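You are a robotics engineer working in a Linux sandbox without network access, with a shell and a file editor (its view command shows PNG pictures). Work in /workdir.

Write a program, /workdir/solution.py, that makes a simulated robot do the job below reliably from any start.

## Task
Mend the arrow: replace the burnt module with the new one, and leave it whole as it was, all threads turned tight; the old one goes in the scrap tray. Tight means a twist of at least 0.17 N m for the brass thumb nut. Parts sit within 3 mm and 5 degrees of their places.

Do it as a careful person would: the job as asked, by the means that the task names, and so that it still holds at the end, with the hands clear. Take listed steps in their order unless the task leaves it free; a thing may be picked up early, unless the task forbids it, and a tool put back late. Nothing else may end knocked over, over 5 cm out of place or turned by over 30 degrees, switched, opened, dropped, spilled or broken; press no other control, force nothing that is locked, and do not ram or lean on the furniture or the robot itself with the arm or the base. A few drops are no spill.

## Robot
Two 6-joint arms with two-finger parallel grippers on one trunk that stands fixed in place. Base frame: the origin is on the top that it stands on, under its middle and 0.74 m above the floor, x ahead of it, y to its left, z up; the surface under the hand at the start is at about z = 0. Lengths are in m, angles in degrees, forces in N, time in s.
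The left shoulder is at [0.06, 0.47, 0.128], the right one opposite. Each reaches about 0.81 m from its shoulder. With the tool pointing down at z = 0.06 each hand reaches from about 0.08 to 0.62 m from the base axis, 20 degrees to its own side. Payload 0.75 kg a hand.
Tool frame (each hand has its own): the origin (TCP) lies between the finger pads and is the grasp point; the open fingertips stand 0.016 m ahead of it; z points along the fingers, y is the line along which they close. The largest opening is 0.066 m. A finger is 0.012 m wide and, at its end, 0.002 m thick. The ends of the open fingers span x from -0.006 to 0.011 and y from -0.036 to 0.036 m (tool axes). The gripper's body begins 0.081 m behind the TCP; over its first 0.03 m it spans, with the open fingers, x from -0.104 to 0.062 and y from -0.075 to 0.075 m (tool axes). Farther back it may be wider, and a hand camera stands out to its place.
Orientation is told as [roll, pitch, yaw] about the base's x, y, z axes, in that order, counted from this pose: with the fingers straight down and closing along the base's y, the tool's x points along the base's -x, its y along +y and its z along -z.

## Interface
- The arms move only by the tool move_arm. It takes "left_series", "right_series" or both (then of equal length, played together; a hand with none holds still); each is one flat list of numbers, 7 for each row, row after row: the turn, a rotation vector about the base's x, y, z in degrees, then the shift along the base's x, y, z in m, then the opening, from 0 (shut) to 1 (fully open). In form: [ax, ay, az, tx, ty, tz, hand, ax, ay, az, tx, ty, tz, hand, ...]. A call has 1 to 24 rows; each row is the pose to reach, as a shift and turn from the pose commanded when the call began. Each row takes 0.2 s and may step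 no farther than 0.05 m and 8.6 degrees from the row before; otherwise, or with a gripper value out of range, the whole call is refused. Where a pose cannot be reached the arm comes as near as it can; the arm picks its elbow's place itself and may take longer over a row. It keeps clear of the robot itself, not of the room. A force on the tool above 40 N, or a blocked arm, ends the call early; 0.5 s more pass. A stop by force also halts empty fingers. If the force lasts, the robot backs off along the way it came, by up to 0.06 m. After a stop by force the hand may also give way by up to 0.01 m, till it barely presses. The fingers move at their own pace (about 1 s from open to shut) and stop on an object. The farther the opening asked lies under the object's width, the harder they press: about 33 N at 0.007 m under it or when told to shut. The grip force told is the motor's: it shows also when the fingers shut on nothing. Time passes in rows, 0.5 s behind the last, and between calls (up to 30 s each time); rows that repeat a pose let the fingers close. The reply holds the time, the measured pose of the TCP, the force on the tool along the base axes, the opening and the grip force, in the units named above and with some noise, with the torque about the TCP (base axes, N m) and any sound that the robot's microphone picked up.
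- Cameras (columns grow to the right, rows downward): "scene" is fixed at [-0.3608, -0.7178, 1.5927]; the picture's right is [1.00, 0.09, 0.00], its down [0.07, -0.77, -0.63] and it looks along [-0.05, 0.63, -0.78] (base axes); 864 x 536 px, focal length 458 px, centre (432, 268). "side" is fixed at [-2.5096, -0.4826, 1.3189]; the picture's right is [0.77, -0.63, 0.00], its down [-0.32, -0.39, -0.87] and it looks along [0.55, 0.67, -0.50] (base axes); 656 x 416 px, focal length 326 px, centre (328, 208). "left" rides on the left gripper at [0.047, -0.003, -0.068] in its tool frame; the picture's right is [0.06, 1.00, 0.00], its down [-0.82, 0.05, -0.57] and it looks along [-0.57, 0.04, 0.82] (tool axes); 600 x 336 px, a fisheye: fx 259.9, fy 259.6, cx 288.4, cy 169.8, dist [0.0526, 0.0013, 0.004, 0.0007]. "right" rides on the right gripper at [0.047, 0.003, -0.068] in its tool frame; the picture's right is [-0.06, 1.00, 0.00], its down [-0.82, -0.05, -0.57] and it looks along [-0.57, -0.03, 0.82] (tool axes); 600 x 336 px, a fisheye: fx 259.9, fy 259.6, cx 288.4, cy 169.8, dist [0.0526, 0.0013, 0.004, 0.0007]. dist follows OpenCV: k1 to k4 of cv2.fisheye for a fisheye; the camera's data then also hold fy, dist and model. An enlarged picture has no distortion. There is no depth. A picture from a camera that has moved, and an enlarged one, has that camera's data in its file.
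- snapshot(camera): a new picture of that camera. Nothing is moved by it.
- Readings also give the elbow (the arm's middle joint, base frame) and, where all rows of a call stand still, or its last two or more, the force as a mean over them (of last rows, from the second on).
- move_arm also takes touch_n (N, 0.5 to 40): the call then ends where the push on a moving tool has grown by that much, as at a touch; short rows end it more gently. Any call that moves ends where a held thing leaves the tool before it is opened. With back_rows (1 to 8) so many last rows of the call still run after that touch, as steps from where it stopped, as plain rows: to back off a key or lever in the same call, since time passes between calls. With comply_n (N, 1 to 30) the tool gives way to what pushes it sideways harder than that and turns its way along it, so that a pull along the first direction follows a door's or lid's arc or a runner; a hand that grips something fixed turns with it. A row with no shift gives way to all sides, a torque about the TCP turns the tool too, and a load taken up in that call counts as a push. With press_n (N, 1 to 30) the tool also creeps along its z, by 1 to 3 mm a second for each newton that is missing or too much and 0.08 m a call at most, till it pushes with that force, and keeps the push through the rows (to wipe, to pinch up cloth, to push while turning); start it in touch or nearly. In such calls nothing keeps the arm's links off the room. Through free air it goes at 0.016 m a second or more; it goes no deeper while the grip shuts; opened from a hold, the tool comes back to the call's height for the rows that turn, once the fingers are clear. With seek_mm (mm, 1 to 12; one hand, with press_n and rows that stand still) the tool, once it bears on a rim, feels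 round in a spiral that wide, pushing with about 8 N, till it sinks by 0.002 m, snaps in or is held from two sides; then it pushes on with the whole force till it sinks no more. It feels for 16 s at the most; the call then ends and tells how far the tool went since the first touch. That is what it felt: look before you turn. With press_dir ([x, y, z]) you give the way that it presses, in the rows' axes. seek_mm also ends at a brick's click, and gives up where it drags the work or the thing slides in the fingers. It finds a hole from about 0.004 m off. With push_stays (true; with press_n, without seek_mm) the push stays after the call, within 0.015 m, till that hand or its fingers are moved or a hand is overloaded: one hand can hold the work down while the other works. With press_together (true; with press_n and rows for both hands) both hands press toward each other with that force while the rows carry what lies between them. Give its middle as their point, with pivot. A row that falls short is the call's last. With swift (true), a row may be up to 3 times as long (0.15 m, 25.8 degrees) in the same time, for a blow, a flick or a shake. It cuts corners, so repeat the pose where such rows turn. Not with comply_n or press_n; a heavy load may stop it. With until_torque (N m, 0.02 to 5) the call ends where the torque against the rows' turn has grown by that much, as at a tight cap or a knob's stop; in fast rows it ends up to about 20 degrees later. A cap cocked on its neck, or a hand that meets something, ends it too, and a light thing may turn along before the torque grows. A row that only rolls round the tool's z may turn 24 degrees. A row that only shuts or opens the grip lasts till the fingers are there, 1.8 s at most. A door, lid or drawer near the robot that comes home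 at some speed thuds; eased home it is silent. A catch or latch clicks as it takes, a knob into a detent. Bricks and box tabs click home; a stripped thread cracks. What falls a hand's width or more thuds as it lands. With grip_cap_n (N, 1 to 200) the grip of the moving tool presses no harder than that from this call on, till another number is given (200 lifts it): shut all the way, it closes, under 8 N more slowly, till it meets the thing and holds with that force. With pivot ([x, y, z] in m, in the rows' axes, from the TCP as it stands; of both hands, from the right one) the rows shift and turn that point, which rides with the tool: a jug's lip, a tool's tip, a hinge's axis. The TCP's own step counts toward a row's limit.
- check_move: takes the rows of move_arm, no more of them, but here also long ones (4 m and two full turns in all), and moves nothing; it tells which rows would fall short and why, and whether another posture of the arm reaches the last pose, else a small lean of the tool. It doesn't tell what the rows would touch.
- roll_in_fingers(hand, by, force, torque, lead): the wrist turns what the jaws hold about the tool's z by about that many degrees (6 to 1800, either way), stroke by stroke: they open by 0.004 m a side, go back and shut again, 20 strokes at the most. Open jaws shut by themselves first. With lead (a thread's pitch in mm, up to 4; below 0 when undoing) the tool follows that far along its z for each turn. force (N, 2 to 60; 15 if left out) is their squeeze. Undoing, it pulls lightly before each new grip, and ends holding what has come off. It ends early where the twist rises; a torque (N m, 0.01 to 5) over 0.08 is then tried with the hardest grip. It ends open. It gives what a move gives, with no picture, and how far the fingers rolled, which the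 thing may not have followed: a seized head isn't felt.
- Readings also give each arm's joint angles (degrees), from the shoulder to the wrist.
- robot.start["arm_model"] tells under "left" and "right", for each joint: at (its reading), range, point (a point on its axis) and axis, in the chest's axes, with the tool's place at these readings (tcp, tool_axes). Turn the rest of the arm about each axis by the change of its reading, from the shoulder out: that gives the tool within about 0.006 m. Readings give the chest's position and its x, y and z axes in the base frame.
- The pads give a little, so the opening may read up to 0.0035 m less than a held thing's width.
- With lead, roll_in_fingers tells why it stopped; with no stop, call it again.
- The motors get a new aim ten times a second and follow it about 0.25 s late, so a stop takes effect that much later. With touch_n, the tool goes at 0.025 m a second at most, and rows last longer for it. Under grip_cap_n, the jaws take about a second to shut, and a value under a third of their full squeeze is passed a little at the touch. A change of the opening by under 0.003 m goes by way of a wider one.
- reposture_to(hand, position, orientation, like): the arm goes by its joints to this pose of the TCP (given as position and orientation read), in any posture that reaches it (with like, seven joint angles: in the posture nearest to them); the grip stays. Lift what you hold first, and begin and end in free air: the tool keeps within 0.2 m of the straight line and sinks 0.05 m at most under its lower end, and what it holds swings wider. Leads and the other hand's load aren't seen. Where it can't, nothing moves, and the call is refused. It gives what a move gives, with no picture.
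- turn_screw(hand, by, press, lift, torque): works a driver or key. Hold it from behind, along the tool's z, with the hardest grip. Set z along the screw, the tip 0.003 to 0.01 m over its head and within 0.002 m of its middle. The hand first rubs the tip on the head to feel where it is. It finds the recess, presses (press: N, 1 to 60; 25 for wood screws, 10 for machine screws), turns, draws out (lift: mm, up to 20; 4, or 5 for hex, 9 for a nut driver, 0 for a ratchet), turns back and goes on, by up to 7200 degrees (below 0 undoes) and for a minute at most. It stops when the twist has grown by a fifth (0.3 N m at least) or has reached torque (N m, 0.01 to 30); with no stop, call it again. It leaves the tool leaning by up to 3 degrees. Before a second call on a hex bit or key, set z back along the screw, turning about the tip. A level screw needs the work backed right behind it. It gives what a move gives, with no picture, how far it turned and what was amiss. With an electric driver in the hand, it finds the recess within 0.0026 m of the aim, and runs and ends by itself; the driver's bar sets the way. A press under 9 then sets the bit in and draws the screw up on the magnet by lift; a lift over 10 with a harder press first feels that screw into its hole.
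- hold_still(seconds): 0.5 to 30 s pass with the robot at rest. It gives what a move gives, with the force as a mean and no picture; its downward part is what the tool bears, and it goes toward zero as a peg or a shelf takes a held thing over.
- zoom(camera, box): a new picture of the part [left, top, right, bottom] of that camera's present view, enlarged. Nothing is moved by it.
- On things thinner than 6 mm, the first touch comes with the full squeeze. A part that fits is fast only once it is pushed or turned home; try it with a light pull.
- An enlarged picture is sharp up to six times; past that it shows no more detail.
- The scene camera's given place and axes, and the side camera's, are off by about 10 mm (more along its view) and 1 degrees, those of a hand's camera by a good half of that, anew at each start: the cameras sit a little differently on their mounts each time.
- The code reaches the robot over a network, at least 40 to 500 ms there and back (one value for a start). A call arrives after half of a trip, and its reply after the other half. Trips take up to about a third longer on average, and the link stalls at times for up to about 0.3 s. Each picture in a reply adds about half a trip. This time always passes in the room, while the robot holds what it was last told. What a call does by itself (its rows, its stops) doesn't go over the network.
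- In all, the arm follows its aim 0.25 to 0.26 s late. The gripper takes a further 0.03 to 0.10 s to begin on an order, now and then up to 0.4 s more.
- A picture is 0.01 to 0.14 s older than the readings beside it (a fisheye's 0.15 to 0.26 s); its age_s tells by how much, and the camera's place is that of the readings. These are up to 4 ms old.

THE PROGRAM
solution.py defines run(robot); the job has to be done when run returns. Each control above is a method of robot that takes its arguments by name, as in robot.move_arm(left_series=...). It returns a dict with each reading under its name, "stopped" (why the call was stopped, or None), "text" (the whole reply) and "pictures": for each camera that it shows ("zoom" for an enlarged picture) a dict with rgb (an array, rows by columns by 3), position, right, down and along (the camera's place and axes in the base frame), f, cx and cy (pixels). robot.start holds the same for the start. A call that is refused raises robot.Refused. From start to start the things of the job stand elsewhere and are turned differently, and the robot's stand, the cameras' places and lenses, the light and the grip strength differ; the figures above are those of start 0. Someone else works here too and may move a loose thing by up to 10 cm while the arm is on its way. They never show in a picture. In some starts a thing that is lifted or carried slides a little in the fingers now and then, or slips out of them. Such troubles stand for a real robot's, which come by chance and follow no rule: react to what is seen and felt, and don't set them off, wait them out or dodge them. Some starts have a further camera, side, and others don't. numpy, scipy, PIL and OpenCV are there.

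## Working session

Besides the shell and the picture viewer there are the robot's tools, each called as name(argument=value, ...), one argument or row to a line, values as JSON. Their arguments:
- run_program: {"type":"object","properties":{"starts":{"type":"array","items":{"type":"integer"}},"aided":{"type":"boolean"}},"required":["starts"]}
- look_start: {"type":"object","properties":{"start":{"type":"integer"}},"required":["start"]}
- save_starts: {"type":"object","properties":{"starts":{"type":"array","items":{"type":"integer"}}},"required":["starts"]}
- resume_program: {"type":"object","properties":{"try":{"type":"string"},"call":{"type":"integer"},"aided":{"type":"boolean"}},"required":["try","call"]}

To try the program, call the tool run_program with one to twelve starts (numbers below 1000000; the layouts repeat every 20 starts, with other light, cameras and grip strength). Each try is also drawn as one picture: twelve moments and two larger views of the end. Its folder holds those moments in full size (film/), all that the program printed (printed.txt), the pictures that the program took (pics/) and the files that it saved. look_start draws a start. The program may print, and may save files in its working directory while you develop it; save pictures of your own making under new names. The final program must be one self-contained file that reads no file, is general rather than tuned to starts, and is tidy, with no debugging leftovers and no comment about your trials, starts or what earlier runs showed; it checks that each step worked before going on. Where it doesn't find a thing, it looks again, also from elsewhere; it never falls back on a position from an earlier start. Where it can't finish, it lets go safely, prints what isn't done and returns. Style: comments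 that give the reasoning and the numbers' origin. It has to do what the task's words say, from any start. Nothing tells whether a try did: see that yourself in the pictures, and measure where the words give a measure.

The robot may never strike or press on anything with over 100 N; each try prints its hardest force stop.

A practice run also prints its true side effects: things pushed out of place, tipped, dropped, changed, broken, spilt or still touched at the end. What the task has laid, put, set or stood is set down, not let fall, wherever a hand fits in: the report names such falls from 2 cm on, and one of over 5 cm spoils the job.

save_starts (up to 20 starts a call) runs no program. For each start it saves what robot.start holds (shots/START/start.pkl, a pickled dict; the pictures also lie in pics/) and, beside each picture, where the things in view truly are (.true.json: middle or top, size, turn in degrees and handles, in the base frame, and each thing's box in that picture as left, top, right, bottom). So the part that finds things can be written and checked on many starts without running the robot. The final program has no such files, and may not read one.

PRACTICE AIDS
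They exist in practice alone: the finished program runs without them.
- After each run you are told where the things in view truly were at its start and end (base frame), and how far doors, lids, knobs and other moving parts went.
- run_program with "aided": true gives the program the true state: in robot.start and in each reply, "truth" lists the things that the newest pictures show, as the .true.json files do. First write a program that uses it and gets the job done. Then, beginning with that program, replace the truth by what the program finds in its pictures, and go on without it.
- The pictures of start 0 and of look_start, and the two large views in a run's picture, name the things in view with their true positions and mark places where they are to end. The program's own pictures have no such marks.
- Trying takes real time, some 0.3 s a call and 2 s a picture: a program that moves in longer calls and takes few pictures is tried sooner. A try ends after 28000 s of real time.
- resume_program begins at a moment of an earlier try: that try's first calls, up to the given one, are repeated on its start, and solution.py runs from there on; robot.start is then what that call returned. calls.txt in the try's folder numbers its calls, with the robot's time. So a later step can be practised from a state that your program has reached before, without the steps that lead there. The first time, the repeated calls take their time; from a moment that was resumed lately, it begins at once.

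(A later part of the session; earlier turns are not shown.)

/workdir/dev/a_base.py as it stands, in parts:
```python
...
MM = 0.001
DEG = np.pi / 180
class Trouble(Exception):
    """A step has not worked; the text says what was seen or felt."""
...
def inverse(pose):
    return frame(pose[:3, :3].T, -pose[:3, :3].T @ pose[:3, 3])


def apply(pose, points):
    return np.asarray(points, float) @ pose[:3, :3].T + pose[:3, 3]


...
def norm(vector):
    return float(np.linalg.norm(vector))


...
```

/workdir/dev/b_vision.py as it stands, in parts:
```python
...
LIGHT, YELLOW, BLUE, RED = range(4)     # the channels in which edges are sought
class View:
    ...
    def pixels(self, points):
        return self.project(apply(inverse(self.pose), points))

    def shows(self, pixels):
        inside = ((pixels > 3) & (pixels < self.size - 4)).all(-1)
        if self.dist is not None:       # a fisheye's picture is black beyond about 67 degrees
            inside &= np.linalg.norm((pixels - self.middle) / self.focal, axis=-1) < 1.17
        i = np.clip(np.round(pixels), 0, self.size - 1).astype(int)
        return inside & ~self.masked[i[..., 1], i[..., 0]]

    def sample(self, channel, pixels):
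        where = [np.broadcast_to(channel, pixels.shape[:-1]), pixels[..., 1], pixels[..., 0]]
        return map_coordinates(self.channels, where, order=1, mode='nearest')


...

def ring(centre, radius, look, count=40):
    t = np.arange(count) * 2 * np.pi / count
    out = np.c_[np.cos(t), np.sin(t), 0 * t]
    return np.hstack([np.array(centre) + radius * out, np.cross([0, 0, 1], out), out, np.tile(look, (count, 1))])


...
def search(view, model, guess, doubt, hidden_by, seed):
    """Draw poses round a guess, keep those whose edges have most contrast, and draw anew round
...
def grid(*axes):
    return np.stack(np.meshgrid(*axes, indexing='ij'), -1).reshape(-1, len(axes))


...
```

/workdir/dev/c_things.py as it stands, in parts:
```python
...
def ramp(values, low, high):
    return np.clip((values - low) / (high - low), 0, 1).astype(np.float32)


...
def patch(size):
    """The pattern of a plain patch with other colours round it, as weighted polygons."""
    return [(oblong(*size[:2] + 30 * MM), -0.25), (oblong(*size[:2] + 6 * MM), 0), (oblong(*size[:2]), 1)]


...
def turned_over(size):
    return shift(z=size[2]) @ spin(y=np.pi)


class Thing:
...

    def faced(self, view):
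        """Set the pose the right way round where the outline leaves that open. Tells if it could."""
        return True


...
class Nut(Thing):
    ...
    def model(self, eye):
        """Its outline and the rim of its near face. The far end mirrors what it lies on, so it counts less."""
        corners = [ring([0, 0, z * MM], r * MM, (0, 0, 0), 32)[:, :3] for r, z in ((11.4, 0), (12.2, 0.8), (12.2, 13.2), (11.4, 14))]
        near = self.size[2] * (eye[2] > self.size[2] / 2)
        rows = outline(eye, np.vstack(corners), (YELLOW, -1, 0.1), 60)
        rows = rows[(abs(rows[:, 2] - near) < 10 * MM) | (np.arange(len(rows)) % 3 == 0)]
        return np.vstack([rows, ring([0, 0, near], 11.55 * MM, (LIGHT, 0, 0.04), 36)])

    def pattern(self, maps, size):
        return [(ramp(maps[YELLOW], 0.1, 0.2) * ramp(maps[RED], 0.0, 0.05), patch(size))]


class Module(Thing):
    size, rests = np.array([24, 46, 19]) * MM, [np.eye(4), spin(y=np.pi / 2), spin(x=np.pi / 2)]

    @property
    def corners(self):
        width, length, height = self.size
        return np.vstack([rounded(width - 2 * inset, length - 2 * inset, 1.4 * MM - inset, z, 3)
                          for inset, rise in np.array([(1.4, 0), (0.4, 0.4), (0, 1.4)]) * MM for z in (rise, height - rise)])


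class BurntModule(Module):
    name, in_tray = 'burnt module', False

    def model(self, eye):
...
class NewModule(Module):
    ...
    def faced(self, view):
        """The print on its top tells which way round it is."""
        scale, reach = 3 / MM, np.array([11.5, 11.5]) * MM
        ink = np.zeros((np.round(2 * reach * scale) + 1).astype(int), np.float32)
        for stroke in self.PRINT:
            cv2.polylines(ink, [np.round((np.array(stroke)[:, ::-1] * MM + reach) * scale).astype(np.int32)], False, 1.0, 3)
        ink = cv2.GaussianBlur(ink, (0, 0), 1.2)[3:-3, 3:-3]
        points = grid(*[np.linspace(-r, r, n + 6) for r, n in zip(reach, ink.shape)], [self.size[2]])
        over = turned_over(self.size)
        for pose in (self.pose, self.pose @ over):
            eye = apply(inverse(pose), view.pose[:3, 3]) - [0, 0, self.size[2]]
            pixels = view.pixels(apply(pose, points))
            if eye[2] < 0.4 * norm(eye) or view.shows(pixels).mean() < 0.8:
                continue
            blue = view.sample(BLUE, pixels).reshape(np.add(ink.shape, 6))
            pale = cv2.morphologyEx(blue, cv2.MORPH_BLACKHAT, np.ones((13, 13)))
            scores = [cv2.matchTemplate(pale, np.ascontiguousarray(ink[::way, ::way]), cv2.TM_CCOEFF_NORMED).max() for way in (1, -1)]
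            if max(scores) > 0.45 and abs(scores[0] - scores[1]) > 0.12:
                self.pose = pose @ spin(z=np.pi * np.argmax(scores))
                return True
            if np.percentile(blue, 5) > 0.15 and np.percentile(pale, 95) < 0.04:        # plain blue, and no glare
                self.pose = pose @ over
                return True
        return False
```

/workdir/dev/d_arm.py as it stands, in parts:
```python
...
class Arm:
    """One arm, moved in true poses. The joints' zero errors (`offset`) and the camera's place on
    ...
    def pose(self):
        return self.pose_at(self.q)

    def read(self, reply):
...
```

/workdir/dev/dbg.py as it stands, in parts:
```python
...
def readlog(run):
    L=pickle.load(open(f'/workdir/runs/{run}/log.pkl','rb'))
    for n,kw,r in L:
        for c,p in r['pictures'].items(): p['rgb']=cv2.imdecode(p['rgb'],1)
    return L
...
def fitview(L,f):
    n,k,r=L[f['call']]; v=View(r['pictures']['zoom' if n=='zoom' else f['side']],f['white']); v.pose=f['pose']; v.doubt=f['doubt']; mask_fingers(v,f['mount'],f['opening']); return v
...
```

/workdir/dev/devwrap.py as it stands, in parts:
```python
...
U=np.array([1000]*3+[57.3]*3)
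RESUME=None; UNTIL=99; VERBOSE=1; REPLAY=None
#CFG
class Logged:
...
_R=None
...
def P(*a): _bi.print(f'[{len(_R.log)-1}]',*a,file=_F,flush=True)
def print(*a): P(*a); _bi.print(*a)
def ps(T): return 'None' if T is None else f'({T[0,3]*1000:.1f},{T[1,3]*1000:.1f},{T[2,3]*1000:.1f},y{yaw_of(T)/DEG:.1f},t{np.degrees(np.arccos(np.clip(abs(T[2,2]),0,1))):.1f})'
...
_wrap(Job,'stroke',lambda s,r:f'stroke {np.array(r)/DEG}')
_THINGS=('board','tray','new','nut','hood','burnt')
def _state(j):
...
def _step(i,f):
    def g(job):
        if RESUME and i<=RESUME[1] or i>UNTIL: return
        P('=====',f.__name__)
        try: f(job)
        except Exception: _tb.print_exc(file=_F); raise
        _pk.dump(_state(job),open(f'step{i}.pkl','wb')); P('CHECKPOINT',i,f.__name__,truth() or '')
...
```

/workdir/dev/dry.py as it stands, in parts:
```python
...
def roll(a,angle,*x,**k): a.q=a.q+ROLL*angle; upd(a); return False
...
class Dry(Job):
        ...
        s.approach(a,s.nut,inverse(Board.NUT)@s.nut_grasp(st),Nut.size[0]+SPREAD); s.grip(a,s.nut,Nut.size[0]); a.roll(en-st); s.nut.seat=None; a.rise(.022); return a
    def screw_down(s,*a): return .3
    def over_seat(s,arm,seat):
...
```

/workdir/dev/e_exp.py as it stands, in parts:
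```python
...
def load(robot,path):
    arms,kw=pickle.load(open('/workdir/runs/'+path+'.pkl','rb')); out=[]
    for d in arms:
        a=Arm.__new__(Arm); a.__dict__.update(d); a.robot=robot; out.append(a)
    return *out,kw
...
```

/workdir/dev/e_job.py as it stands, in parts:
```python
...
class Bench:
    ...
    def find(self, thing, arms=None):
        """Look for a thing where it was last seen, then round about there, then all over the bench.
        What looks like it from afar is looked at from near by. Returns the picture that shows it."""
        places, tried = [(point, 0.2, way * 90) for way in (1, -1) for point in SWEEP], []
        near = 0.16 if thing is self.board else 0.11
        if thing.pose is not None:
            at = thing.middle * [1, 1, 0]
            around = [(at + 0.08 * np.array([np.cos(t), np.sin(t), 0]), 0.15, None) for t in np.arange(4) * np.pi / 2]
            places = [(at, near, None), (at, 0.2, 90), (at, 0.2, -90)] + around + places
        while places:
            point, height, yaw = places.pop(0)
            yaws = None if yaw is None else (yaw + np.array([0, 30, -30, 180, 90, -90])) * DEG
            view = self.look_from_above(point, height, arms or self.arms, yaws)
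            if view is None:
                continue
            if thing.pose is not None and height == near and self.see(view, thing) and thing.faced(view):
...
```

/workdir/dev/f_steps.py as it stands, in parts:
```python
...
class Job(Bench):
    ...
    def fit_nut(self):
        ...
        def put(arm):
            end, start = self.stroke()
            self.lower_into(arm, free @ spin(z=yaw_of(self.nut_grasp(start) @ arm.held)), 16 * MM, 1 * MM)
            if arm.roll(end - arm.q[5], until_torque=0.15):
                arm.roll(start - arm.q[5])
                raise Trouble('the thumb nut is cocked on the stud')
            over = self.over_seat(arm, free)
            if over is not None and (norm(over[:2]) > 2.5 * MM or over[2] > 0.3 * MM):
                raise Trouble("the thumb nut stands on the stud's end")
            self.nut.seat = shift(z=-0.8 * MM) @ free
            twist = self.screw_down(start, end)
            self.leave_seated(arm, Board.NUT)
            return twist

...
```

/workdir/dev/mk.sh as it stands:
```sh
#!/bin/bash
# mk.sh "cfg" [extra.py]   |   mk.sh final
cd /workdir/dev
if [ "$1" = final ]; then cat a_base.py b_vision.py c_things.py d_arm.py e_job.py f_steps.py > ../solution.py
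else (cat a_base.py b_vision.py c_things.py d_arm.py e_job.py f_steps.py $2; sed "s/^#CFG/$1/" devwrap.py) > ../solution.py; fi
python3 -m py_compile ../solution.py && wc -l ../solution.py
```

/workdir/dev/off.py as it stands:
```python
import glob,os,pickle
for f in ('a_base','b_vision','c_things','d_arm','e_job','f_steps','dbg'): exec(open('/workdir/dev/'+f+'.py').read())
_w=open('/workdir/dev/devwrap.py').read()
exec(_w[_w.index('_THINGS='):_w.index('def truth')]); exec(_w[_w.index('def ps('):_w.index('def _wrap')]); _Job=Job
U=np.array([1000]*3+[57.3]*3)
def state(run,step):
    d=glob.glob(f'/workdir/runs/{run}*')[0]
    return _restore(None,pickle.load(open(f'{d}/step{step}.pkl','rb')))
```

View /workdir/pics/a.png

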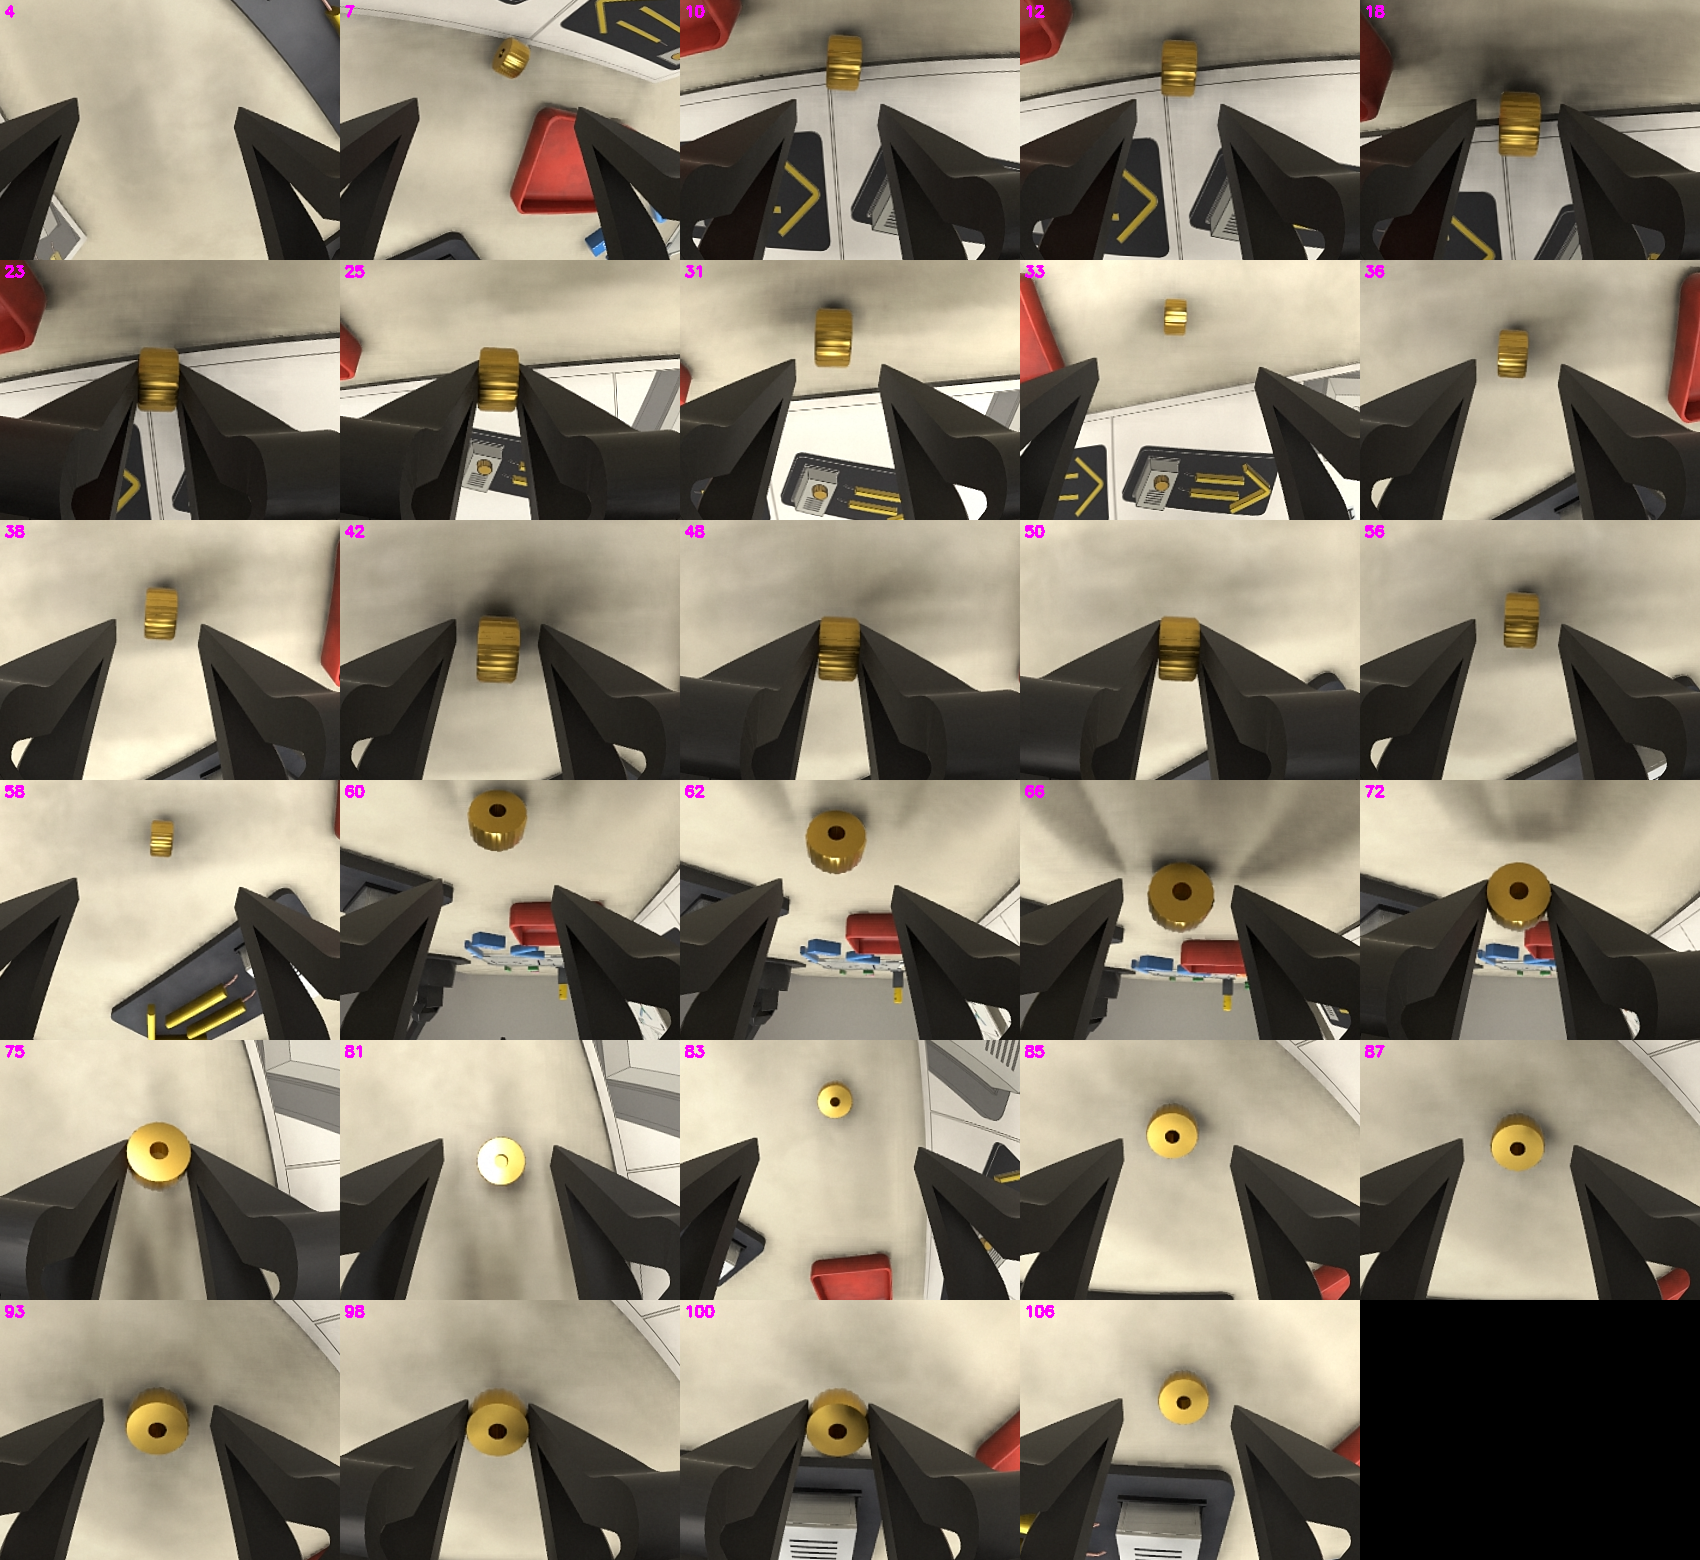

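```bash
cd /workdir/dev; sed -i 's/^    def screw_down(s,\*a): return .3/&\n    def latched(s): return True/' dry.py; cat > t61.py <<'E'
exec(open('off.py').read())
import sys
def stat(view,pose):
    n=Nut(); out=[]
    for k,p in enumerate((pose,pose@turned_over(n.size))):
        eye=apply(inverse(p),view.pose[:3,3])-[0,0,n.size[2]]
        c=eye[2]/norm(eye)
        if c<.3: continue
        spots=grid(*[np.arange(-2,2.1,.5)*MM]*2,[n.size[2]])
        light=lambda r: view.sample(LIGHT,view.pixels(apply(p,spots[:,None]+ring((0,0,0),r*MM,(0,0,0),12)[:,:3])))
        inner,outer=light(1.8),light(5)
        r=(inner/np.maximum(outer,.05))
        out.append((c,norm(eye),np.percentile(r,80,axis=1).min(),np.percentile(outer,10),np.percentile(outer,90)))
    return out
for run in sys.argv[1:]:
    L=readlog(run); F=pickle.load(open(f'/workdir/runs/{run}/fits.pkl','rb')); rows=[]; last={}
    for f in F:
        if f['thing']=='thumb nut' and f['share']>.7 and f['count']>28 and f['call']<len(L): last[f['call']]=f
    for c,f in last.items():
        v=fitview(L,f)
        for s in stat(v,f['fit']): rows.append((c,*s))
    rows=np.array(rows)
    if run.startswith('041'): print(rows)
    else: print(run,len(rows),np.sort(rows[:,3])[:5],rows[rows[:,3].argmin()])
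E
python3 t61.py 041_start212 $(cd ../runs; ls -d 040*)
```

```text
[[  7.     0.33   0.17   0.71   0.27   0.41]
 [ 60.     0.77   0.11   0.18   0.18   0.43]
 [ 62.     0.82   0.11   0.18   0.19   0.43]
 [ 66.     0.92   0.09   0.29   0.19   0.39]
 [ 72.     0.93   0.09   0.25   0.23   0.46]
 [ 75.     0.92   0.09   0.34   0.47   0.98]
 [ 81.     1.     0.13   0.92   0.97   1.2 ]
 [ 83.     0.95   0.18   0.17   0.43   1.03]
 [ 85.     0.91   0.12   0.13   0.43   0.91]
 [ 87.     0.9    0.12   0.12   0.34   0.78]
 [ 93.     0.85   0.1    0.15   0.29   0.72]
 [ 98.     0.86   0.1    0.13   0.27   0.67]
 [100.     0.86   0.1    0.09   0.26   0.63]
 [106.     0.92   0.12   0.22   0.39   0.86]]
040_start201 31 [0.81 0.9  0.93 0.93 0.96] [332.     0.86   0.08   0.81   0.2    0.66]
040_start202 32 [0.84 0.85 0.89 0.9  0.91] [121.     0.85   0.08   0.84   0.21   0.64]
040_start204 31 [0.72 0.72 0.74 0.74 0.77] [96.    0.86  0.09  0.72  0.22  0.49]
040_start205 37 [0.85 0.93 0.97 0.99 1.02] [172.     0.86   0.08   0.85   0.14   0.61]
040_start207 32 [0.79 0.87 0.9  0.93 0.93] [321.     0.92   0.1    0.79   0.21   0.76]
040_start208 33 [0.9  0.95 0.95 0.97 0.97] [130.     0.79   0.07   0.9    0.23   0.54]
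040_start210 54 [1.   1.01 1.01 1.02 1.03] [310.     0.87   0.1    1.     0.72   0.78]
040_start211 30 [0.72 0.73 0.76 0.82 0.86] [87.    0.85  0.08  0.72  0.2   0.65]
040_start212 19 [0.32 0.52 0.53 0.55 0.75] [191.     0.33   0.18   0.32   0.23   0.38]
040_start213 31 [0.84 0.9  0.95 0.97 0.99] [304.     0.88   0.1    0.84   0.17   0.59]
040_start214 31 [0.79 0.81 0.84 0.87 0.9 ] [285.     0.91   0.12   0.79   0.18   0.54]
040_start217 29 [0.93 0.94 0.95 0.96 0.99] [408.     0.83   0.09   0.93   0.2    0.48]
```

```bash
cd /workdir/dev; cat > sub.py <<'E'
def sub(f,a,b):
    s=open(f).read(); assert s.count(a)==1,(f,a,s.count(a)); open(f,'w').write(s.replace(a,b))
E
python3 - <<'E'
exec(open('sub.py').read())
sub('c_things.py',"""        return [(ramp(maps[YELLOW], 0.1, 0.2) * ramp(maps[RED], 0.0, 0.05), patch(size))]
""","""        return [(ramp(maps[YELLOW], 0.1, 0.2) * ramp(maps[RED], 0.0, 0.05), patch(size))]

    def faced(self, view):
        \"\"\"It is a cap nut: only its underside has a hole, which is a third as light as the brass
        round it. Where no face shows, or glare hides the hole, the pose stays as it is.\"\"\"
        over, spots = turned_over(self.size), grid(*[np.linspace(-2, 2, 9) * MM] * 2, [self.size[2]])
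        for pose in (self.pose, self.pose @ over):
            inner, outer = (view.pixels(apply(pose, spots[:, None] + circle(radius * MM, 12))) for radius in (1.8, 5))
            if self.shows_top(view, pose, 0.6) and view.shows(outer).all():
                hole, brass = view.sample(LIGHT, inner), view.sample(LIGHT, outer)
                if np.percentile(hole / np.maximum(brass, 0.05), 80, axis=1).min() < 0.5:
                    self.pose = pose @ over
                elif np.percentile(brass, 10) < 0.8:
                    self.pose = pose
        return True
""")
sub('c_things.py',"""    def faced(self, view):
        \"\"\"Set the pose""","""    def shows_top(self, view, pose, cosine):
        \"\"\"If, at that pose, its top would face the camera at least so squarely.\"\"\"
        eye = apply(inverse(pose), view.pose[:3, 3]) - [0, 0, self.size[2]]
        return eye[2] > cosine * norm(eye)

    def faced(self, view):
        \"\"\"Set the pose""")
sub('c_things.py',"""            eye = apply(inverse(pose), view.pose[:3, 3]) - [0, 0, self.size[2]]
            pixels = view.pixels(apply(pose, points))
            if eye[2] < 0.4 * norm(eye) or view.shows(pixels).mean() < 0.8:
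""","""            pixels = view.pixels(apply(pose, points))
            if not self.shows_top(view, pose, 0.4) or view.shows(pixels).mean() < 0.8:
""")
sub('c_things.py',"""                self.pose = pose @ over
                return True
        return False
""","""                self.pose = pose @ over
                return True
        return abs(self.pose[2, 2]) < 0.5       # on its side, it is tipped over and looked at again anyway
""")
sub('c_things.py',"corners = [ring([0, 0, z * MM], r * MM, (0, 0, 0), 32)[:, :3] for r, z in","corners = [circle(r * MM, 32) + [0, 0, z * MM] for r, z in")
sub('b_vision.py',"""def ring(centre, radius, look, count=40):
    t = np.arange(count) * 2 * np.pi / count
    out = np.c_[np.cos(t), np.sin(t), 0 * t]
""","""def circle(radius, count):
    t = np.arange(count) * 2 * np.pi / count
    return radius * np.c_[np.cos(t), np.sin(t), 0 * t]


def ring(centre, radius, look, count):
    out = circle(1, count)
""")
sub('e_job.py',"around = [(at + 0.08 * np.array([np.cos(t), np.sin(t), 0]), 0.15, None) for t in np.arange(4) * np.pi / 2]","around = [(at + step, 0.15, None) for step in circle(0.08, 4)]")
sub('devwrap.py',"REPLAY=None\n","REPLAY=None; CHAOS=None\n")
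sub('devwrap.py',"_THINGS=(","""_call=Arm.call; _budget={}; _STEP=None; _rng=None
def _chaos(self,control,**a):
    global _rng
    key=self.side+'_series'
    if CHAOS and control=='move_arm' and self.load and self.load.seat is None and key in a and not self.other.pressing:
        _rng=_rng or np.random.default_rng(int(_R.start['pictures']['left']['rgb'].sum())+CHAOS.get('seed',0))
        tag=(_STEP,self.load.name); rows=np.array(a[key]).reshape(-1,7); far=np.linalg.norm(rows[-1,3:6])
        if far>.012 and rows[-1,6]==0 and _budget.setdefault(tag,CHAOS['n'])>0 and _rng.random()<CHAOS['p']*(1 if far>.05 else .5):
            _budget[tag]-=1
            k=_rng.integers(min(len(rows),19)); rows=np.vstack([rows,rows[-1:].repeat(5,0)])[:k+4]; rows[k:,6]=min(1,(self.opening+.010)/.066)
            _call(self,'move_arm',**{key:rows.ravel().tolist()}); P('CHAOS drop',self.load.name,ps(self.load.pose))
            r=dict(_call(self,'move_arm',**{key:[0,0,0,0,0,0,float(rows[-1,6])]*2})); self.opening=0; r['stopped']='the held thing left the tool'; self.grip=float(rows[-1,6]); return r
    return _call(self,control,**a)
Arm.call=_chaos
_THINGS=(""")
sub('devwrap.py',"        P('=====',f.__name__)","        global _STEP; _STEP=i; P('=====',f.__name__)")
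E
grep -n "ring(" *.py | grep -v "^old\|^t[0-9]\|^v[01]\|^x" | cut -c1-140; cd ../runs; python3 - <<'E'
import re,glob
# slides in the fingers: jumps of the held pose between looks within one grip
for f in sorted(glob.glob('03[4-9]*/trace.txt')+glob.glob('040*/trace.txt')):
    last=None
    for l in open(f,errors='ignore'):
        if 'GRIP' in l: last=None; name=l.split('GRIP')[1][:10]
        m=re.search(r'\[(\d+)\]\s+held True \[(.*?)\] tilt ([\d.]+)',l)
        if m:
            v=[float(x) for x in m.group(2).split()]+[float(m.group(3))]
            if last and max(abs(a-b) for a,b in zip(v,last))>1.2: print(f[:13],m.group(1),name,last,v)
            last=v
E
```

```text
b_vision.py:72:def ring(centre, radius, look, count):
c_things.py:191:        rows.append(ring([0, -25 * MM, top], 4.2 * MM, (LIGHT, 1, 0.15), 16))
c_things.py:213:        return np.vstack([rows, ring([0, 0, near], 11.55 * MM, (LIGHT, 0, 0.04), 36)])
f_steps.py:151:    def bring(self, thing, places, put, arms, leans=LEANS):
f_steps.py:167:        self.bring(thing, places, lambda arm: self.put_down(arm, places()), self.arms)
f_steps.py:421:        self.bring(self.burnt, self.tray_places, put, self.arms)
f_steps.py:441:        self.bring(self.new, lambda: [self.board.pose @ Board.SOCKET], put, [self.left])
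f_steps.py:451:        self.bring(self.hood, lambda: [self.board.pose @ Board.HOOD], put, [self.left])
f_steps.py:473:        twist = self.bring(self.nut, places, put, [self.left], (0,))
035_start100/ 370  thumb nut [-0.32, 0.03, -18.67, 1.2] [1.12, -0.04, -18.05, 1.1]
035_start103/ 258  new modul [-12.78, 0.09, -23.75, 39.8] [-15.66, -0.11, -25.39, 41.2]
035_start103/ 290  hood left [-0.61, 0.04, -29.76, 0.2] [-0.77, 0.05, -32.01, 0.2]
035_start119/ 212  thumb nut [0.62, 0.02, -19.37, 0.7] [0.22, -0.08, -23.11, 1.9]
035_start119/ 294  new modul [0.79, 0.04, -22.25, 0.7] [-0.26, 0.1, -25.57, 3.3]
040_start205/ 245  new modul [0.78, -0.14, -23.76, 0.2] [0.5, -0.15, -26.05, 0.8]
040_start207/ 300  hood left [-1.08, -0.12, -27.3, 0.5] [-2.49, -0.07, -27.03, 5.3]
040_start211/ 222  burnt mod [-11.49, 0.17, -27.34, 31.7] [-11.08, 0.05, -26.81, 29.9]
040_start214/ 222  burnt mod [-16.82, -0.26, -24.26, 29.8] [-6.0, 0.14, -25.93, 19.4]
```

```bash
cd /workdir/dev; python3 - <<'E'
exec(open('sub.py').read())
sub('f_steps.py',"""            if arm.roll(end - arm.q[5], until_torque=0.15):
                arm.roll(start - arm.q[5])
""","""            if norm(arm.held[:2, 3]) > 3 * MM or norm(arm.held[:2, 2]) > 6 * DEG:
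                raise Trouble('the thumb nut has slid off the axis of the hand')
            if arm.roll(end - arm.q[5], until_torque=0.15):
                arm.roll(start - arm.q[5])
""")
E
./mk.sh "CHAOS=dict(n=1,p=.5)"; timeout 200 python3 dry.py 16 18 6 2>&1 | cut -c1-200
```

```text
1967 ../solution.py
16 stroke290 thum:l0 | hood:l0 | burn:l30 | new :l30 | hood:l0 | thum:l0 | | 13s
18 stroke290 thum:l0 | hood:l0 | burn:l30 | new :l0 | hood:l0 | thum:l0 | | 11s
6 stroke290 thum:l0 | hood:l0 | burn:l20 burn:r0 | new :r0 new :l0 | hood:l0 | thum:l0 | | 13s
```

run_program(
  starts=[316,318,300,303,306,309,315,319],
  aided=true,
)

```text
start 316: the program ran to its end; ended at 1122 s after 554 calls; force stops 0; side effects: none; picture: runs/042_start316/film.png
truly, at the start (base frame, m): arrow sign board middle [0.227, 0.157, 0.024], turned -63.0 degrees; grey hood middle [0.261, 0.09, 0.026], turned -63.0 degrees; new module middle [0.163, -0.119, 0.01], turned 80.0 degrees; brass thumb nut middle [0.239, 0.079, 0.047], turned -63.0 degrees; scrap tray top [0.276, -0.152, 0.004], turned 82.0 degrees; scrap tray middle [0.276, -0.152, 0.012], turned 82.0 degrees; yellow neon reel middle [0.545, 0.405, 0.018], turned -138.0 degrees; arrow sign leaflet middle [0.571, -0.008, 0.133], turned -90.0 degrees; blue neon vee middle [0.295, -0.315, 0.008], turned -86.0 degrees; long blue neon stroke middle [0.195, -0.315, 0.008], turned -93.0 degrees; orange neon curl middle [0.392, -0.34, 0.008], turned -98.0 degrees
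truly, at the end (base frame, m): arrow sign board middle [0.224, 0.156, 0.024], turned -65.0 degrees; grey hood middle [0.256, 0.088, 0.026], turned -65.0 degrees; brass thumb nut middle [0.233, 0.077, 0.047], turned -135.0 degrees; burnt module middle [0.277, -0.153, 0.014], turned -66.0 degrees; scrap tray top [0.276, -0.152, 0.004], turned 82.0 degrees; marked clear plate middle [0.27, -0.53, 0.005], turned -90.0 degrees; blue neon vee middle [0.295, -0.315, 0.008], turned -86.0 degrees; long blue neon stroke middle [0.195, -0.315, 0.008], turned -93.0 degrees; orange neon curl middle [0.392, -0.34, 0.008], turned -98.0 degrees; gel glue bottle middle [0.385, -0.725, 0.061], turned -90.0 degrees; orange neon arc middle [0.225, 0.714, 0.008], turned -180.0 degrees; cocktail sign leaflet middle [0.569, -0.53, 0.133], turned -90.0 degrees; yellow neon reel middle [0.545, 0.405, 0.018], turned -138.0 degrees; scrap tray middle [0.276, -0.152, 0.012], turned 82.0 degrees; white neon leg middle [0.273, 0.83, 0.008], turned -93.0 degrees
Trying again: the thumb nut slipped out of the fingers.
Trying again: the hood slipped out of the fingers.
Trying again: the burnt module slipped out of the fingers.
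Trying again: the new module slipped out of the fingers.
Trying again: the hood slipped out of the fingers.
Trying again: the thumb nut slipped out of the fingers.
The arrow is mended.

start 318: the program ran to its end; ended at 2231 s after 820 calls; force stops 0; side effects: none; picture: runs/042_start318/film.png
truly, at the start (base frame, m): arrow sign board middle [0.131, 0.207, 0.024], turned -89.0 degrees; grey hood middle [0.133, 0.132, 0.026], turned -89.0 degrees; new module middle [0.309, 0.011, 0.01], turned -135.0 degrees; brass thumb nut middle [0.108, 0.132, 0.047], turned -89.0 degrees; scrap tray top [0.347, 0.204, 0.004], turned 118.0 degrees; gel glue bottle middle [0.385, -0.625, 0.061], turned -90.0 degrees; cocktail sign leaflet middle [0.569, -0.43, 0.133], turned -90.0 degrees; marked clear plate middle [0.27, -0.43, 0.005], turned -90.0 degrees; orange neon curl middle [0.391, -0.24, 0.008], turned -98.0 degrees; blue neon vee middle [0.294, -0.215, 0.008], turned -86.0 degrees; scrap tray middle [0.347, 0.204, 0.012], turned 118.0 degrees; long blue neon stroke middle [0.195, -0.215, 0.008], turned -93.0 degrees; arrow sign leaflet middle [0.556, 0.103, 0.133], turned -94.0 degrees
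truly, at the end (base frame, m): arrow sign board middle [0.129, 0.211, 0.024], turned -90.0 degrees; grey hood middle [0.166, 0.033, 0.014], turned 116.0 degrees; new module middle [0.144, 0.136, 0.022], turned -90.0 degrees; brass thumb nut middle [0.25, 0.102, 0.007], turned -9.0 degrees; scrap tray top [0.347, 0.204, 0.004], turned 118.0 degrees; marked clear plate middle [0.27, -0.43, 0.005], turned -90.0 degrees; gel glue bottle middle [0.385, -0.625, 0.061], turned -90.0 degrees; blue neon vee middle [0.294, -0.215, 0.008], turned -86.0 degrees; long blue neon stroke middle [0.195, -0.215, 0.008], turned -93.0 degrees; orange neon curl middle [0.391, -0.24, 0.008], turned -98.0 degrees; cocktail sign leaflet middle [0.569, -0.43, 0.133], turned -90.0 degrees; scrap tray middle [0.347, 0.204, 0.012], turned 118.0 degrees; yellow neon reel middle [0.545, 0.505, 0.018], turned -138.0 degrees; orange neon arc middle [0.225, 0.814, 0.008], turned 180.0 degrees
Trying again: the thumb nut slipped out of the fingers.
Trying again: the hood slipped out of the fingers.
Trying again: the burnt module slipped out of the fingers.
Trying again: the new module slipped out of the fingers.
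Trying again: the hood slipped out of the fingers.
Trying again: the hood is nowhere to be seen.
Trying again: the hood is nowhere to be seen.
Trying again: the hood is nowhere to be seen.
Trying again: the hood is nowhere to be seen.
Trying again: the hood is nowhere to be seen.
Trying again: the hood is nowhere to be seen.
Trying again: the hood is nowhere to be seen.
Trying again: the hood is nowhere to be seen.
Stopped: the hood is nowhere to be seen. Not done: putting the hood back; tightening the thumb nut; clearing the hands.

start 300: the program ran to its end; ended at 863 s after 400 calls; force stops 0; side effects: none; picture: runs/042_start300/film.png
truly, at the start (base frame, m): arrow sign board middle [0.179, 0.191, 0.024], turned -132.0 degrees; grey hood middle [0.129, 0.135, 0.026], turned -132.0 degrees; new module middle [0.17, -0.061, 0.01], turned 155.0 degrees; scrap tray top [0.339, -0.049, 0.004], turned 135.0 degrees; scrap tray middle [0.339, -0.049, 0.012], turned 135.0 degrees; arrow sign leaflet middle [0.557, 0.044, 0.133], turned -93.0 degrees; yellow neon reel middle [0.545, 0.405, 0.018], turned -138.0 degrees; orange neon arc middle [0.225, 0.714, 0.008], turned 180.0 degrees; blue neon vee middle [0.294, -0.315, 0.008], turned -86.0 degrees; long blue neon stroke middle [0.195, -0.315, 0.008], turned -93.0 degrees; orange neon curl middle [0.391, -0.34, 0.008], turned -98.0 degrees; orange neon reel middle [0.575, 0.69, 0.018], turned -138.0 degrees
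truly, at the end (base frame, m): arrow sign board middle [0.177, 0.194, 0.024], turned -134.0 degrees; grey hood middle [0.127, 0.145, 0.034], turned -136.0 degrees; new module middle [0.136, 0.13, 0.022], turned -135.0 degrees; brass thumb nut middle [0.161, 0.019, 0.007], turned -107.0 degrees; burnt module middle [0.339, -0.052, 0.014], turned 166.0 degrees; scrap tray top [0.339, -0.049, 0.004], turned 135.0 degrees; marked clear plate middle [0.27, -0.53, 0.005], turned -90.0 degrees; blue neon vee middle [0.294, -0.315, 0.008], turned -86.0 degrees; long blue neon stroke middle [0.195, -0.315, 0.008], turned -93.0 degrees; orange neon curl middle [0.391, -0.34, 0.008], turned -98.0 degrees; orange neon arc middle [0.225, 0.714, 0.008], turned 180.0 degrees; cocktail sign leaflet middle [0.569, -0.53, 0.133], turned -90.0 degrees; yellow neon reel middle [0.545, 0.405, 0.018], turned -138.0 degrees; orange neon reel middle [0.575, 0.69, 0.018], turned -138.0 degrees
Trying again: the right hand fell short of its goal.
Trying again: the thumb nut slipped out of the fingers.
Trying again: the new module slipped out of the fingers.
Trying again: the hood slipped out of the fingers.
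Trying again: the hood cannot be gripped where it lies.
Trying again: the hood cannot be gripped where it lies.
Trying again: the hood cannot be gripped where it lies.
Trying again: the hood cannot be gripped where it lies.
Trying again: the hood cannot be gripped where it lies.
Trying again: the hood cannot be gripped where it lies.
Trying again: the hood cannot be gripped where it lies.
Trying again: the hood cannot be gripped where it lies.
Stopped: the hood cannot be gripped where it lies. Not done: putting the hood back; tightening the thumb nut; clearing the hands.

start 303: the program ran to its end; ended at 4118 s after 1221 calls; force stops 0; side effects: none; picture: runs/042_start303/film.png
truly, at the start (base frame, m): arrow sign board middle [0.318, 0.133, 0.024], turned -135.0 degrees; grey hood middle [0.266, 0.079, 0.026], turned -135.0 degrees; new module middle [0.174, -0.166, 0.01], turned -113.0 degrees; brass thumb nut middle [0.248, 0.097, 0.047], turned -135.0 degrees; scrap tray top [0.345, -0.115, 0.004], turned -90.0 degrees; scrap tray middle [0.345, -0.115, 0.012], turned -90.0 degrees; blue neon vee middle [0.295, -0.315, 0.008], turned -86.0 degrees; arrow sign leaflet middle [0.567, 0.019, 0.133], turned -91.0 degrees; orange neon curl middle [0.392, -0.34, 0.008], turned -98.0 degrees; long blue neon stroke middle [0.195, -0.315, 0.008], turned -93.0 degrees; yellow neon reel middle [0.545, 0.405, 0.018], turned -138.0 degrees
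truly, at the end (base frame, m): arrow sign board middle [0.321, 0.13, 0.024], turned -141.0 degrees; grey hood middle [0.263, 0.083, 0.026], turned -140.0 degrees; brass thumb nut middle [0.247, 0.102, 0.047], turned -157.0 degrees; burnt module middle [0.343, -0.119, 0.014], turned -14.0 degrees; scrap tray top [0.345, -0.115, 0.004], turned -90.0 degrees; marked clear plate middle [0.27, -0.53, 0.005], turned -90.0 degrees; blue neon vee middle [0.295, -0.315, 0.008], turned -86.0 degrees; long blue neon stroke middle [0.195, -0.315, 0.008], turned -93.0 degrees; orange neon curl middle [0.392, -0.34, 0.008], turned -98.0 degrees; orange neon arc middle [0.225, 0.714, 0.008], turned -180.0 degrees; cocktail sign leaflet middle [0.569, -0.53, 0.133], turned -90.0 degrees; yellow neon reel middle [0.545, 0.405, 0.018], turned -138.0 degrees; scrap tray middle [0.345, -0.115, 0.012], turned -90.0 degrees; orange neon reel middle [0.575, 0.69, 0.018], turned -138.0 degrees
Trying again: the thumb nut slipped out of the fingers.
Trying again: the burnt module slipped out of the fingers.
Trying again: the left hand fell short of its goal.
Trying again: the burnt module is nowhere to be seen.
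Trying again: the left hand fell short of its goal.
Trying again: the left hand fell short of its goal.
Trying again: the right hand fell short of its goal.
Trying again: the left hand fell short of its goal.
Trying again: the burnt module is nowhere to be seen.
Trying again: the new module slipped out of the fingers.
Trying again: the hood slipped out of the fingers.
Trying again: the thumb nut slipped out of the fingers.
The arrow is mended.

start 306: the program ran to its end; ended at 1220 s after 671 calls; force stops 0; side effects: none; picture: runs/042_start306/film.png
truly, at the start (base frame, m): arrow sign board middle [0.358, 0.123, 0.024], turned -82.0 degrees; grey hood middle [0.369, 0.048, 0.026], turned -82.0 degrees; new module middle [0.284, -0.113, 0.01], turned 69.0 degrees; brass thumb nut middle [0.344, 0.045, 0.047], turned -82.0 degrees; scrap tray top [0.395, -0.115, 0.004], turned -90.0 degrees; scrap tray middle [0.395, -0.115, 0.012], turned -90.0 degrees; arrow sign leaflet middle [0.59, 0.039, 0.133], turned -93.0 degrees; blue neon vee middle [0.345, -0.315, 0.008], turned -86.0 degrees; long blue neon stroke middle [0.245, -0.315, 0.008], turned -93.0 degrees; orange neon curl middle [0.442, -0.34, 0.008], turned -98.0 degrees; yellow neon reel middle [0.595, 0.405, 0.018], turned -138.0 degrees
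truly, at the end (base frame, m): arrow sign board middle [0.354, 0.123, 0.024], turned -85.0 degrees; grey hood middle [0.362, 0.049, 0.026], turned -85.0 degrees; new module middle [0.376, 0.05, 0.022], turned -84.0 degrees; brass thumb nut middle [0.336, 0.046, 0.047], turned 75.0 degrees; burnt module middle [0.398, -0.113, 0.014], turned -53.0 degrees; scrap tray top [0.395, -0.115, 0.004], turned -90.0 degrees; marked clear plate middle [0.32, -0.53, 0.005], turned -90.0 degrees; long blue neon stroke middle [0.245, -0.315, 0.008], turned -93.0 degrees; blue neon vee middle [0.345, -0.315, 0.008], turned -86.0 degrees; orange neon curl middle [0.442, -0.34, 0.008], turned -98.0 degrees; orange neon arc middle [0.275, 0.715, 0.008], turned -180.0 degrees; cocktail sign leaflet middle [0.619, -0.53, 0.133], turned -90.0 degrees; yellow neon reel middle [0.595, 0.405, 0.018], turned -138.0 degrees; scrap tray middle [0.395, -0.115, 0.012], turned -90.0 degrees
Trying again: the thumb nut slipped out of the fingers.
Trying again: the burnt module slipped out of the fingers.
Trying again: the new module slipped out of the fingers.
Trying again: the hood was moved.
Trying again: the hood slipped out of the fingers.
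Trying again: the thumb nut slipped out of the fingers.
The arrow is mended.

start 309: the program ran to its end; ended at 1090 s after 601 calls; force stops 0; side effects: none; picture: runs/042_start309/film.png
truly, at the start (base frame, m): arrow sign board middle [0.188, 0.09, 0.024], turned -84.0 degrees; grey hood middle [0.196, 0.015, 0.026], turned -84.0 degrees; new module middle [0.286, -0.115, 0.01], turned -53.0 degrees; brass thumb nut middle [0.171, 0.012, 0.047], turned -84.0 degrees; scrap tray top [0.395, -0.065, 0.004], turned -90.0 degrees; scrap tray middle [0.395, -0.065, 0.012], turned -90.0 degrees; long blue neon stroke middle [0.245, -0.265, 0.008], turned -93.0 degrees; arrow sign leaflet middle [0.557, 0.114, 0.133], turned -88.0 degrees; blue neon vee middle [0.344, -0.265, 0.008], turned -86.0 degrees; orange neon curl middle [0.441, -0.29, 0.008], turned -98.0 degrees
truly, at the end (base frame, m): arrow sign board middle [0.185, 0.087, 0.024], turned -85.0 degrees; grey hood middle [0.191, 0.013, 0.026], turned -85.0 degrees; new module middle [0.206, 0.014, 0.022], turned -85.0 degrees; brass thumb nut middle [0.166, 0.01, 0.047], turned 35.0 degrees; burnt module middle [0.397, -0.061, 0.014], turned 54.0 degrees; scrap tray top [0.395, -0.065, 0.004], turned -90.0 degrees; marked clear plate middle [0.32, -0.48, 0.005], turned -90.0 degrees; long blue neon stroke middle [0.245, -0.265, 0.008], turned -93.0 degrees; blue neon vee middle [0.344, -0.265, 0.008], turned -86.0 degrees; orange neon curl middle [0.441, -0.29, 0.008], turned -98.0 degrees; gel glue bottle middle [0.435, -0.675, 0.061], turned -90.0 degrees; orange neon arc middle [0.275, 0.764, 0.008], turned 180.0 degrees; cocktail sign leaflet middle [0.619,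 -0.48, 0.133], turned -90.0 degrees; yellow neon reel middle [0.595, 0.455, 0.018], turned -138.0 degrees
Trying again: the thumb nut slipped out of the fingers.
Trying again: the hood slipped out of the fingers.
Trying again: the hood was moved.
Trying again: the burnt module slipped out of the fingers.
Trying again: the new module slipped out of the fingers.
Trying again: the hood slipped out of the fingers.
Trying again: the thumb nut slipped out of the fingers.
The arrow is mended.

start 315: the program ran to its end; ended at 1156 s after 600 calls; force stops 0; side effects: none; picture: runs/042_start315/film.png
truly, at the start (base frame, m): arrow sign board middle [0.153, 0.023, 0.024], turned -92.0 degrees; grey hood middle [0.151, -0.052, 0.026], turned -92.0 degrees; new module middle [0.369, 0.169, 0.01], turned -3.0 degrees; brass thumb nut middle [0.126, -0.052, 0.047], turned -92.0 degrees; scrap tray top [0.345, -0.115, 0.004], turned -90.0 degrees; scrap tray middle [0.345, -0.115, 0.012], turned -90.0 degrees; arrow sign leaflet middle [0.539, -0.041, 0.133], turned -89.0 degrees; orange neon curl middle [0.391, -0.34, 0.008], turned -98.0 degrees; blue neon vee middle [0.294, -0.315, 0.008], turned -86.0 degrees; long blue neon stroke middle [0.195, -0.315, 0.008], turned -93.0 degrees; cocktail sign leaflet middle [0.569, -0.53, 0.133], turned -90.0 degrees; marked clear plate middle [0.27, -0.53, 0.005], turned -90.0 degrees; yellow neon reel middle [0.545, 0.405, 0.018], turned -138.0 degrees
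truly, at the end (base frame, m): arrow sign board middle [0.145, 0.029, 0.024], turned -95.0 degrees; grey hood middle [0.138, -0.046, 0.026], turned -95.0 degrees; new module middle [0.153, -0.047, 0.022], turned -95.0 degrees; brass thumb nut middle [0.113, -0.043, 0.047], turned 151.0 degrees; burnt module middle [0.343, -0.113, 0.014], turned -63.0 degrees; scrap tray top [0.344, -0.115, 0.004], turned -90.0 degrees; marked clear plate middle [0.27, -0.53, 0.005], turned -90.0 degrees; blue neon vee middle [0.294, -0.315, 0.008], turned -86.0 degrees; long blue neon stroke middle [0.195, -0.315, 0.008], turned -93.0 degrees; orange neon curl middle [0.391, -0.34, 0.008], turned -98.0 degrees; orange neon arc middle [0.225, 0.714, 0.008], turned 180.0 degrees; cocktail sign leaflet middle [0.569, -0.53, 0.133], turned -90.0 degrees; yellow neon reel middle [0.545, 0.405, 0.018], turned -138.0 degrees; scrap tray middle [0.344, -0.115, 0.012], turned -90.0 degrees
Trying again: the thumb nut slipped out of the fingers.
Trying again: the hood slipped out of the fingers.
Trying again: the burnt module slipped out of the fingers.
Trying again: the new module slipped out of the fingers.
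Trying again: the thumb nut slipped out of the fingers.
The arrow is mended.

start 319: the program ran to its end; ended at 918 s after 403 calls; force stops 0; side effects: none; picture: runs/042_start319/film.png
truly, at the start (base frame, m): arrow sign board middle [0.192, 0.071, 0.024], turned -106.0 degrees; grey hood middle [0.171, -0.001, 0.026], turned -106.0 degrees; new module middle [0.337, 0.062, 0.01], turned 46.0 degrees; brass thumb nut middle [0.147, 0.006, 0.047], turned -106.0 degrees; scrap tray top [0.395, -0.065, 0.004], turned -90.0 degrees; scrap tray middle [0.395, -0.065, 0.012], turned -90.0 degrees; blue neon vee middle [0.344, -0.265, 0.008], turned -86.0 degrees; long blue neon stroke middle [0.245, -0.265, 0.008], turned -93.0 degrees; orange neon curl middle [0.441, -0.29, 0.008], turned -98.0 degrees; arrow sign leaflet middle [0.586, 0.083, 0.133], turned -83.0 degrees; marked clear plate middle [0.32, -0.48, 0.005], turned -90.0 degrees
truly, at the end (base frame, m): arrow sign board middle [0.188, 0.071, 0.024], turned -107.0 degrees; grey hood middle [0.084, 0.199, 0.014], turned -108.0 degrees; new module middle [0.339, 0.06, 0.01], turned 48.0 degrees; brass thumb nut middle [0.287, 0.003, 0.007], turned 110.0 degrees; burnt module middle [0.399, -0.067, 0.014], turned -128.0 degrees; scrap tray top [0.395, -0.065, 0.004], turned -90.0 degrees; marked clear plate middle [0.32, -0.48, 0.005], turned -90.0 degrees; long blue neon stroke middle [0.245, -0.265, 0.008], turned -93.0 degrees; blue neon vee middle [0.344, -0.265, 0.008], turned -86.0 degrees; gel glue bottle middle [0.435, -0.675, 0.061], turned -90.0 degrees; orange neon curl middle [0.441, -0.29, 0.008], turned -98.0 degrees; cocktail sign leaflet middle [0.619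, -0.48, 0.133], turned -90.0 degrees; orange neon arc middle [0.275, 0.764, 0.008], turned 180.0 degrees; yellow neon reel middle [0.595, 0.455, 0.018], turned -138.0 degrees
Trying again: the thumb nut slipped out of the fingers.
Trying again: the hood slipped out of the fingers.
Trying again: the new module was moved.
Trying again: the new module was moved.
Trying again: the new module was moved.
Trying again: the new module was moved.
Trying again: the new module was moved.
Trying again: the new module was moved.
Trying again: the new module was moved.
Trying again: the new module was moved.
Trying again: the new module was moved.
Stopped: the new module slipped out of the fingers. Not done: fitting the new module; putting the hood back; tightening the thumb nut; clearing the hands.
```

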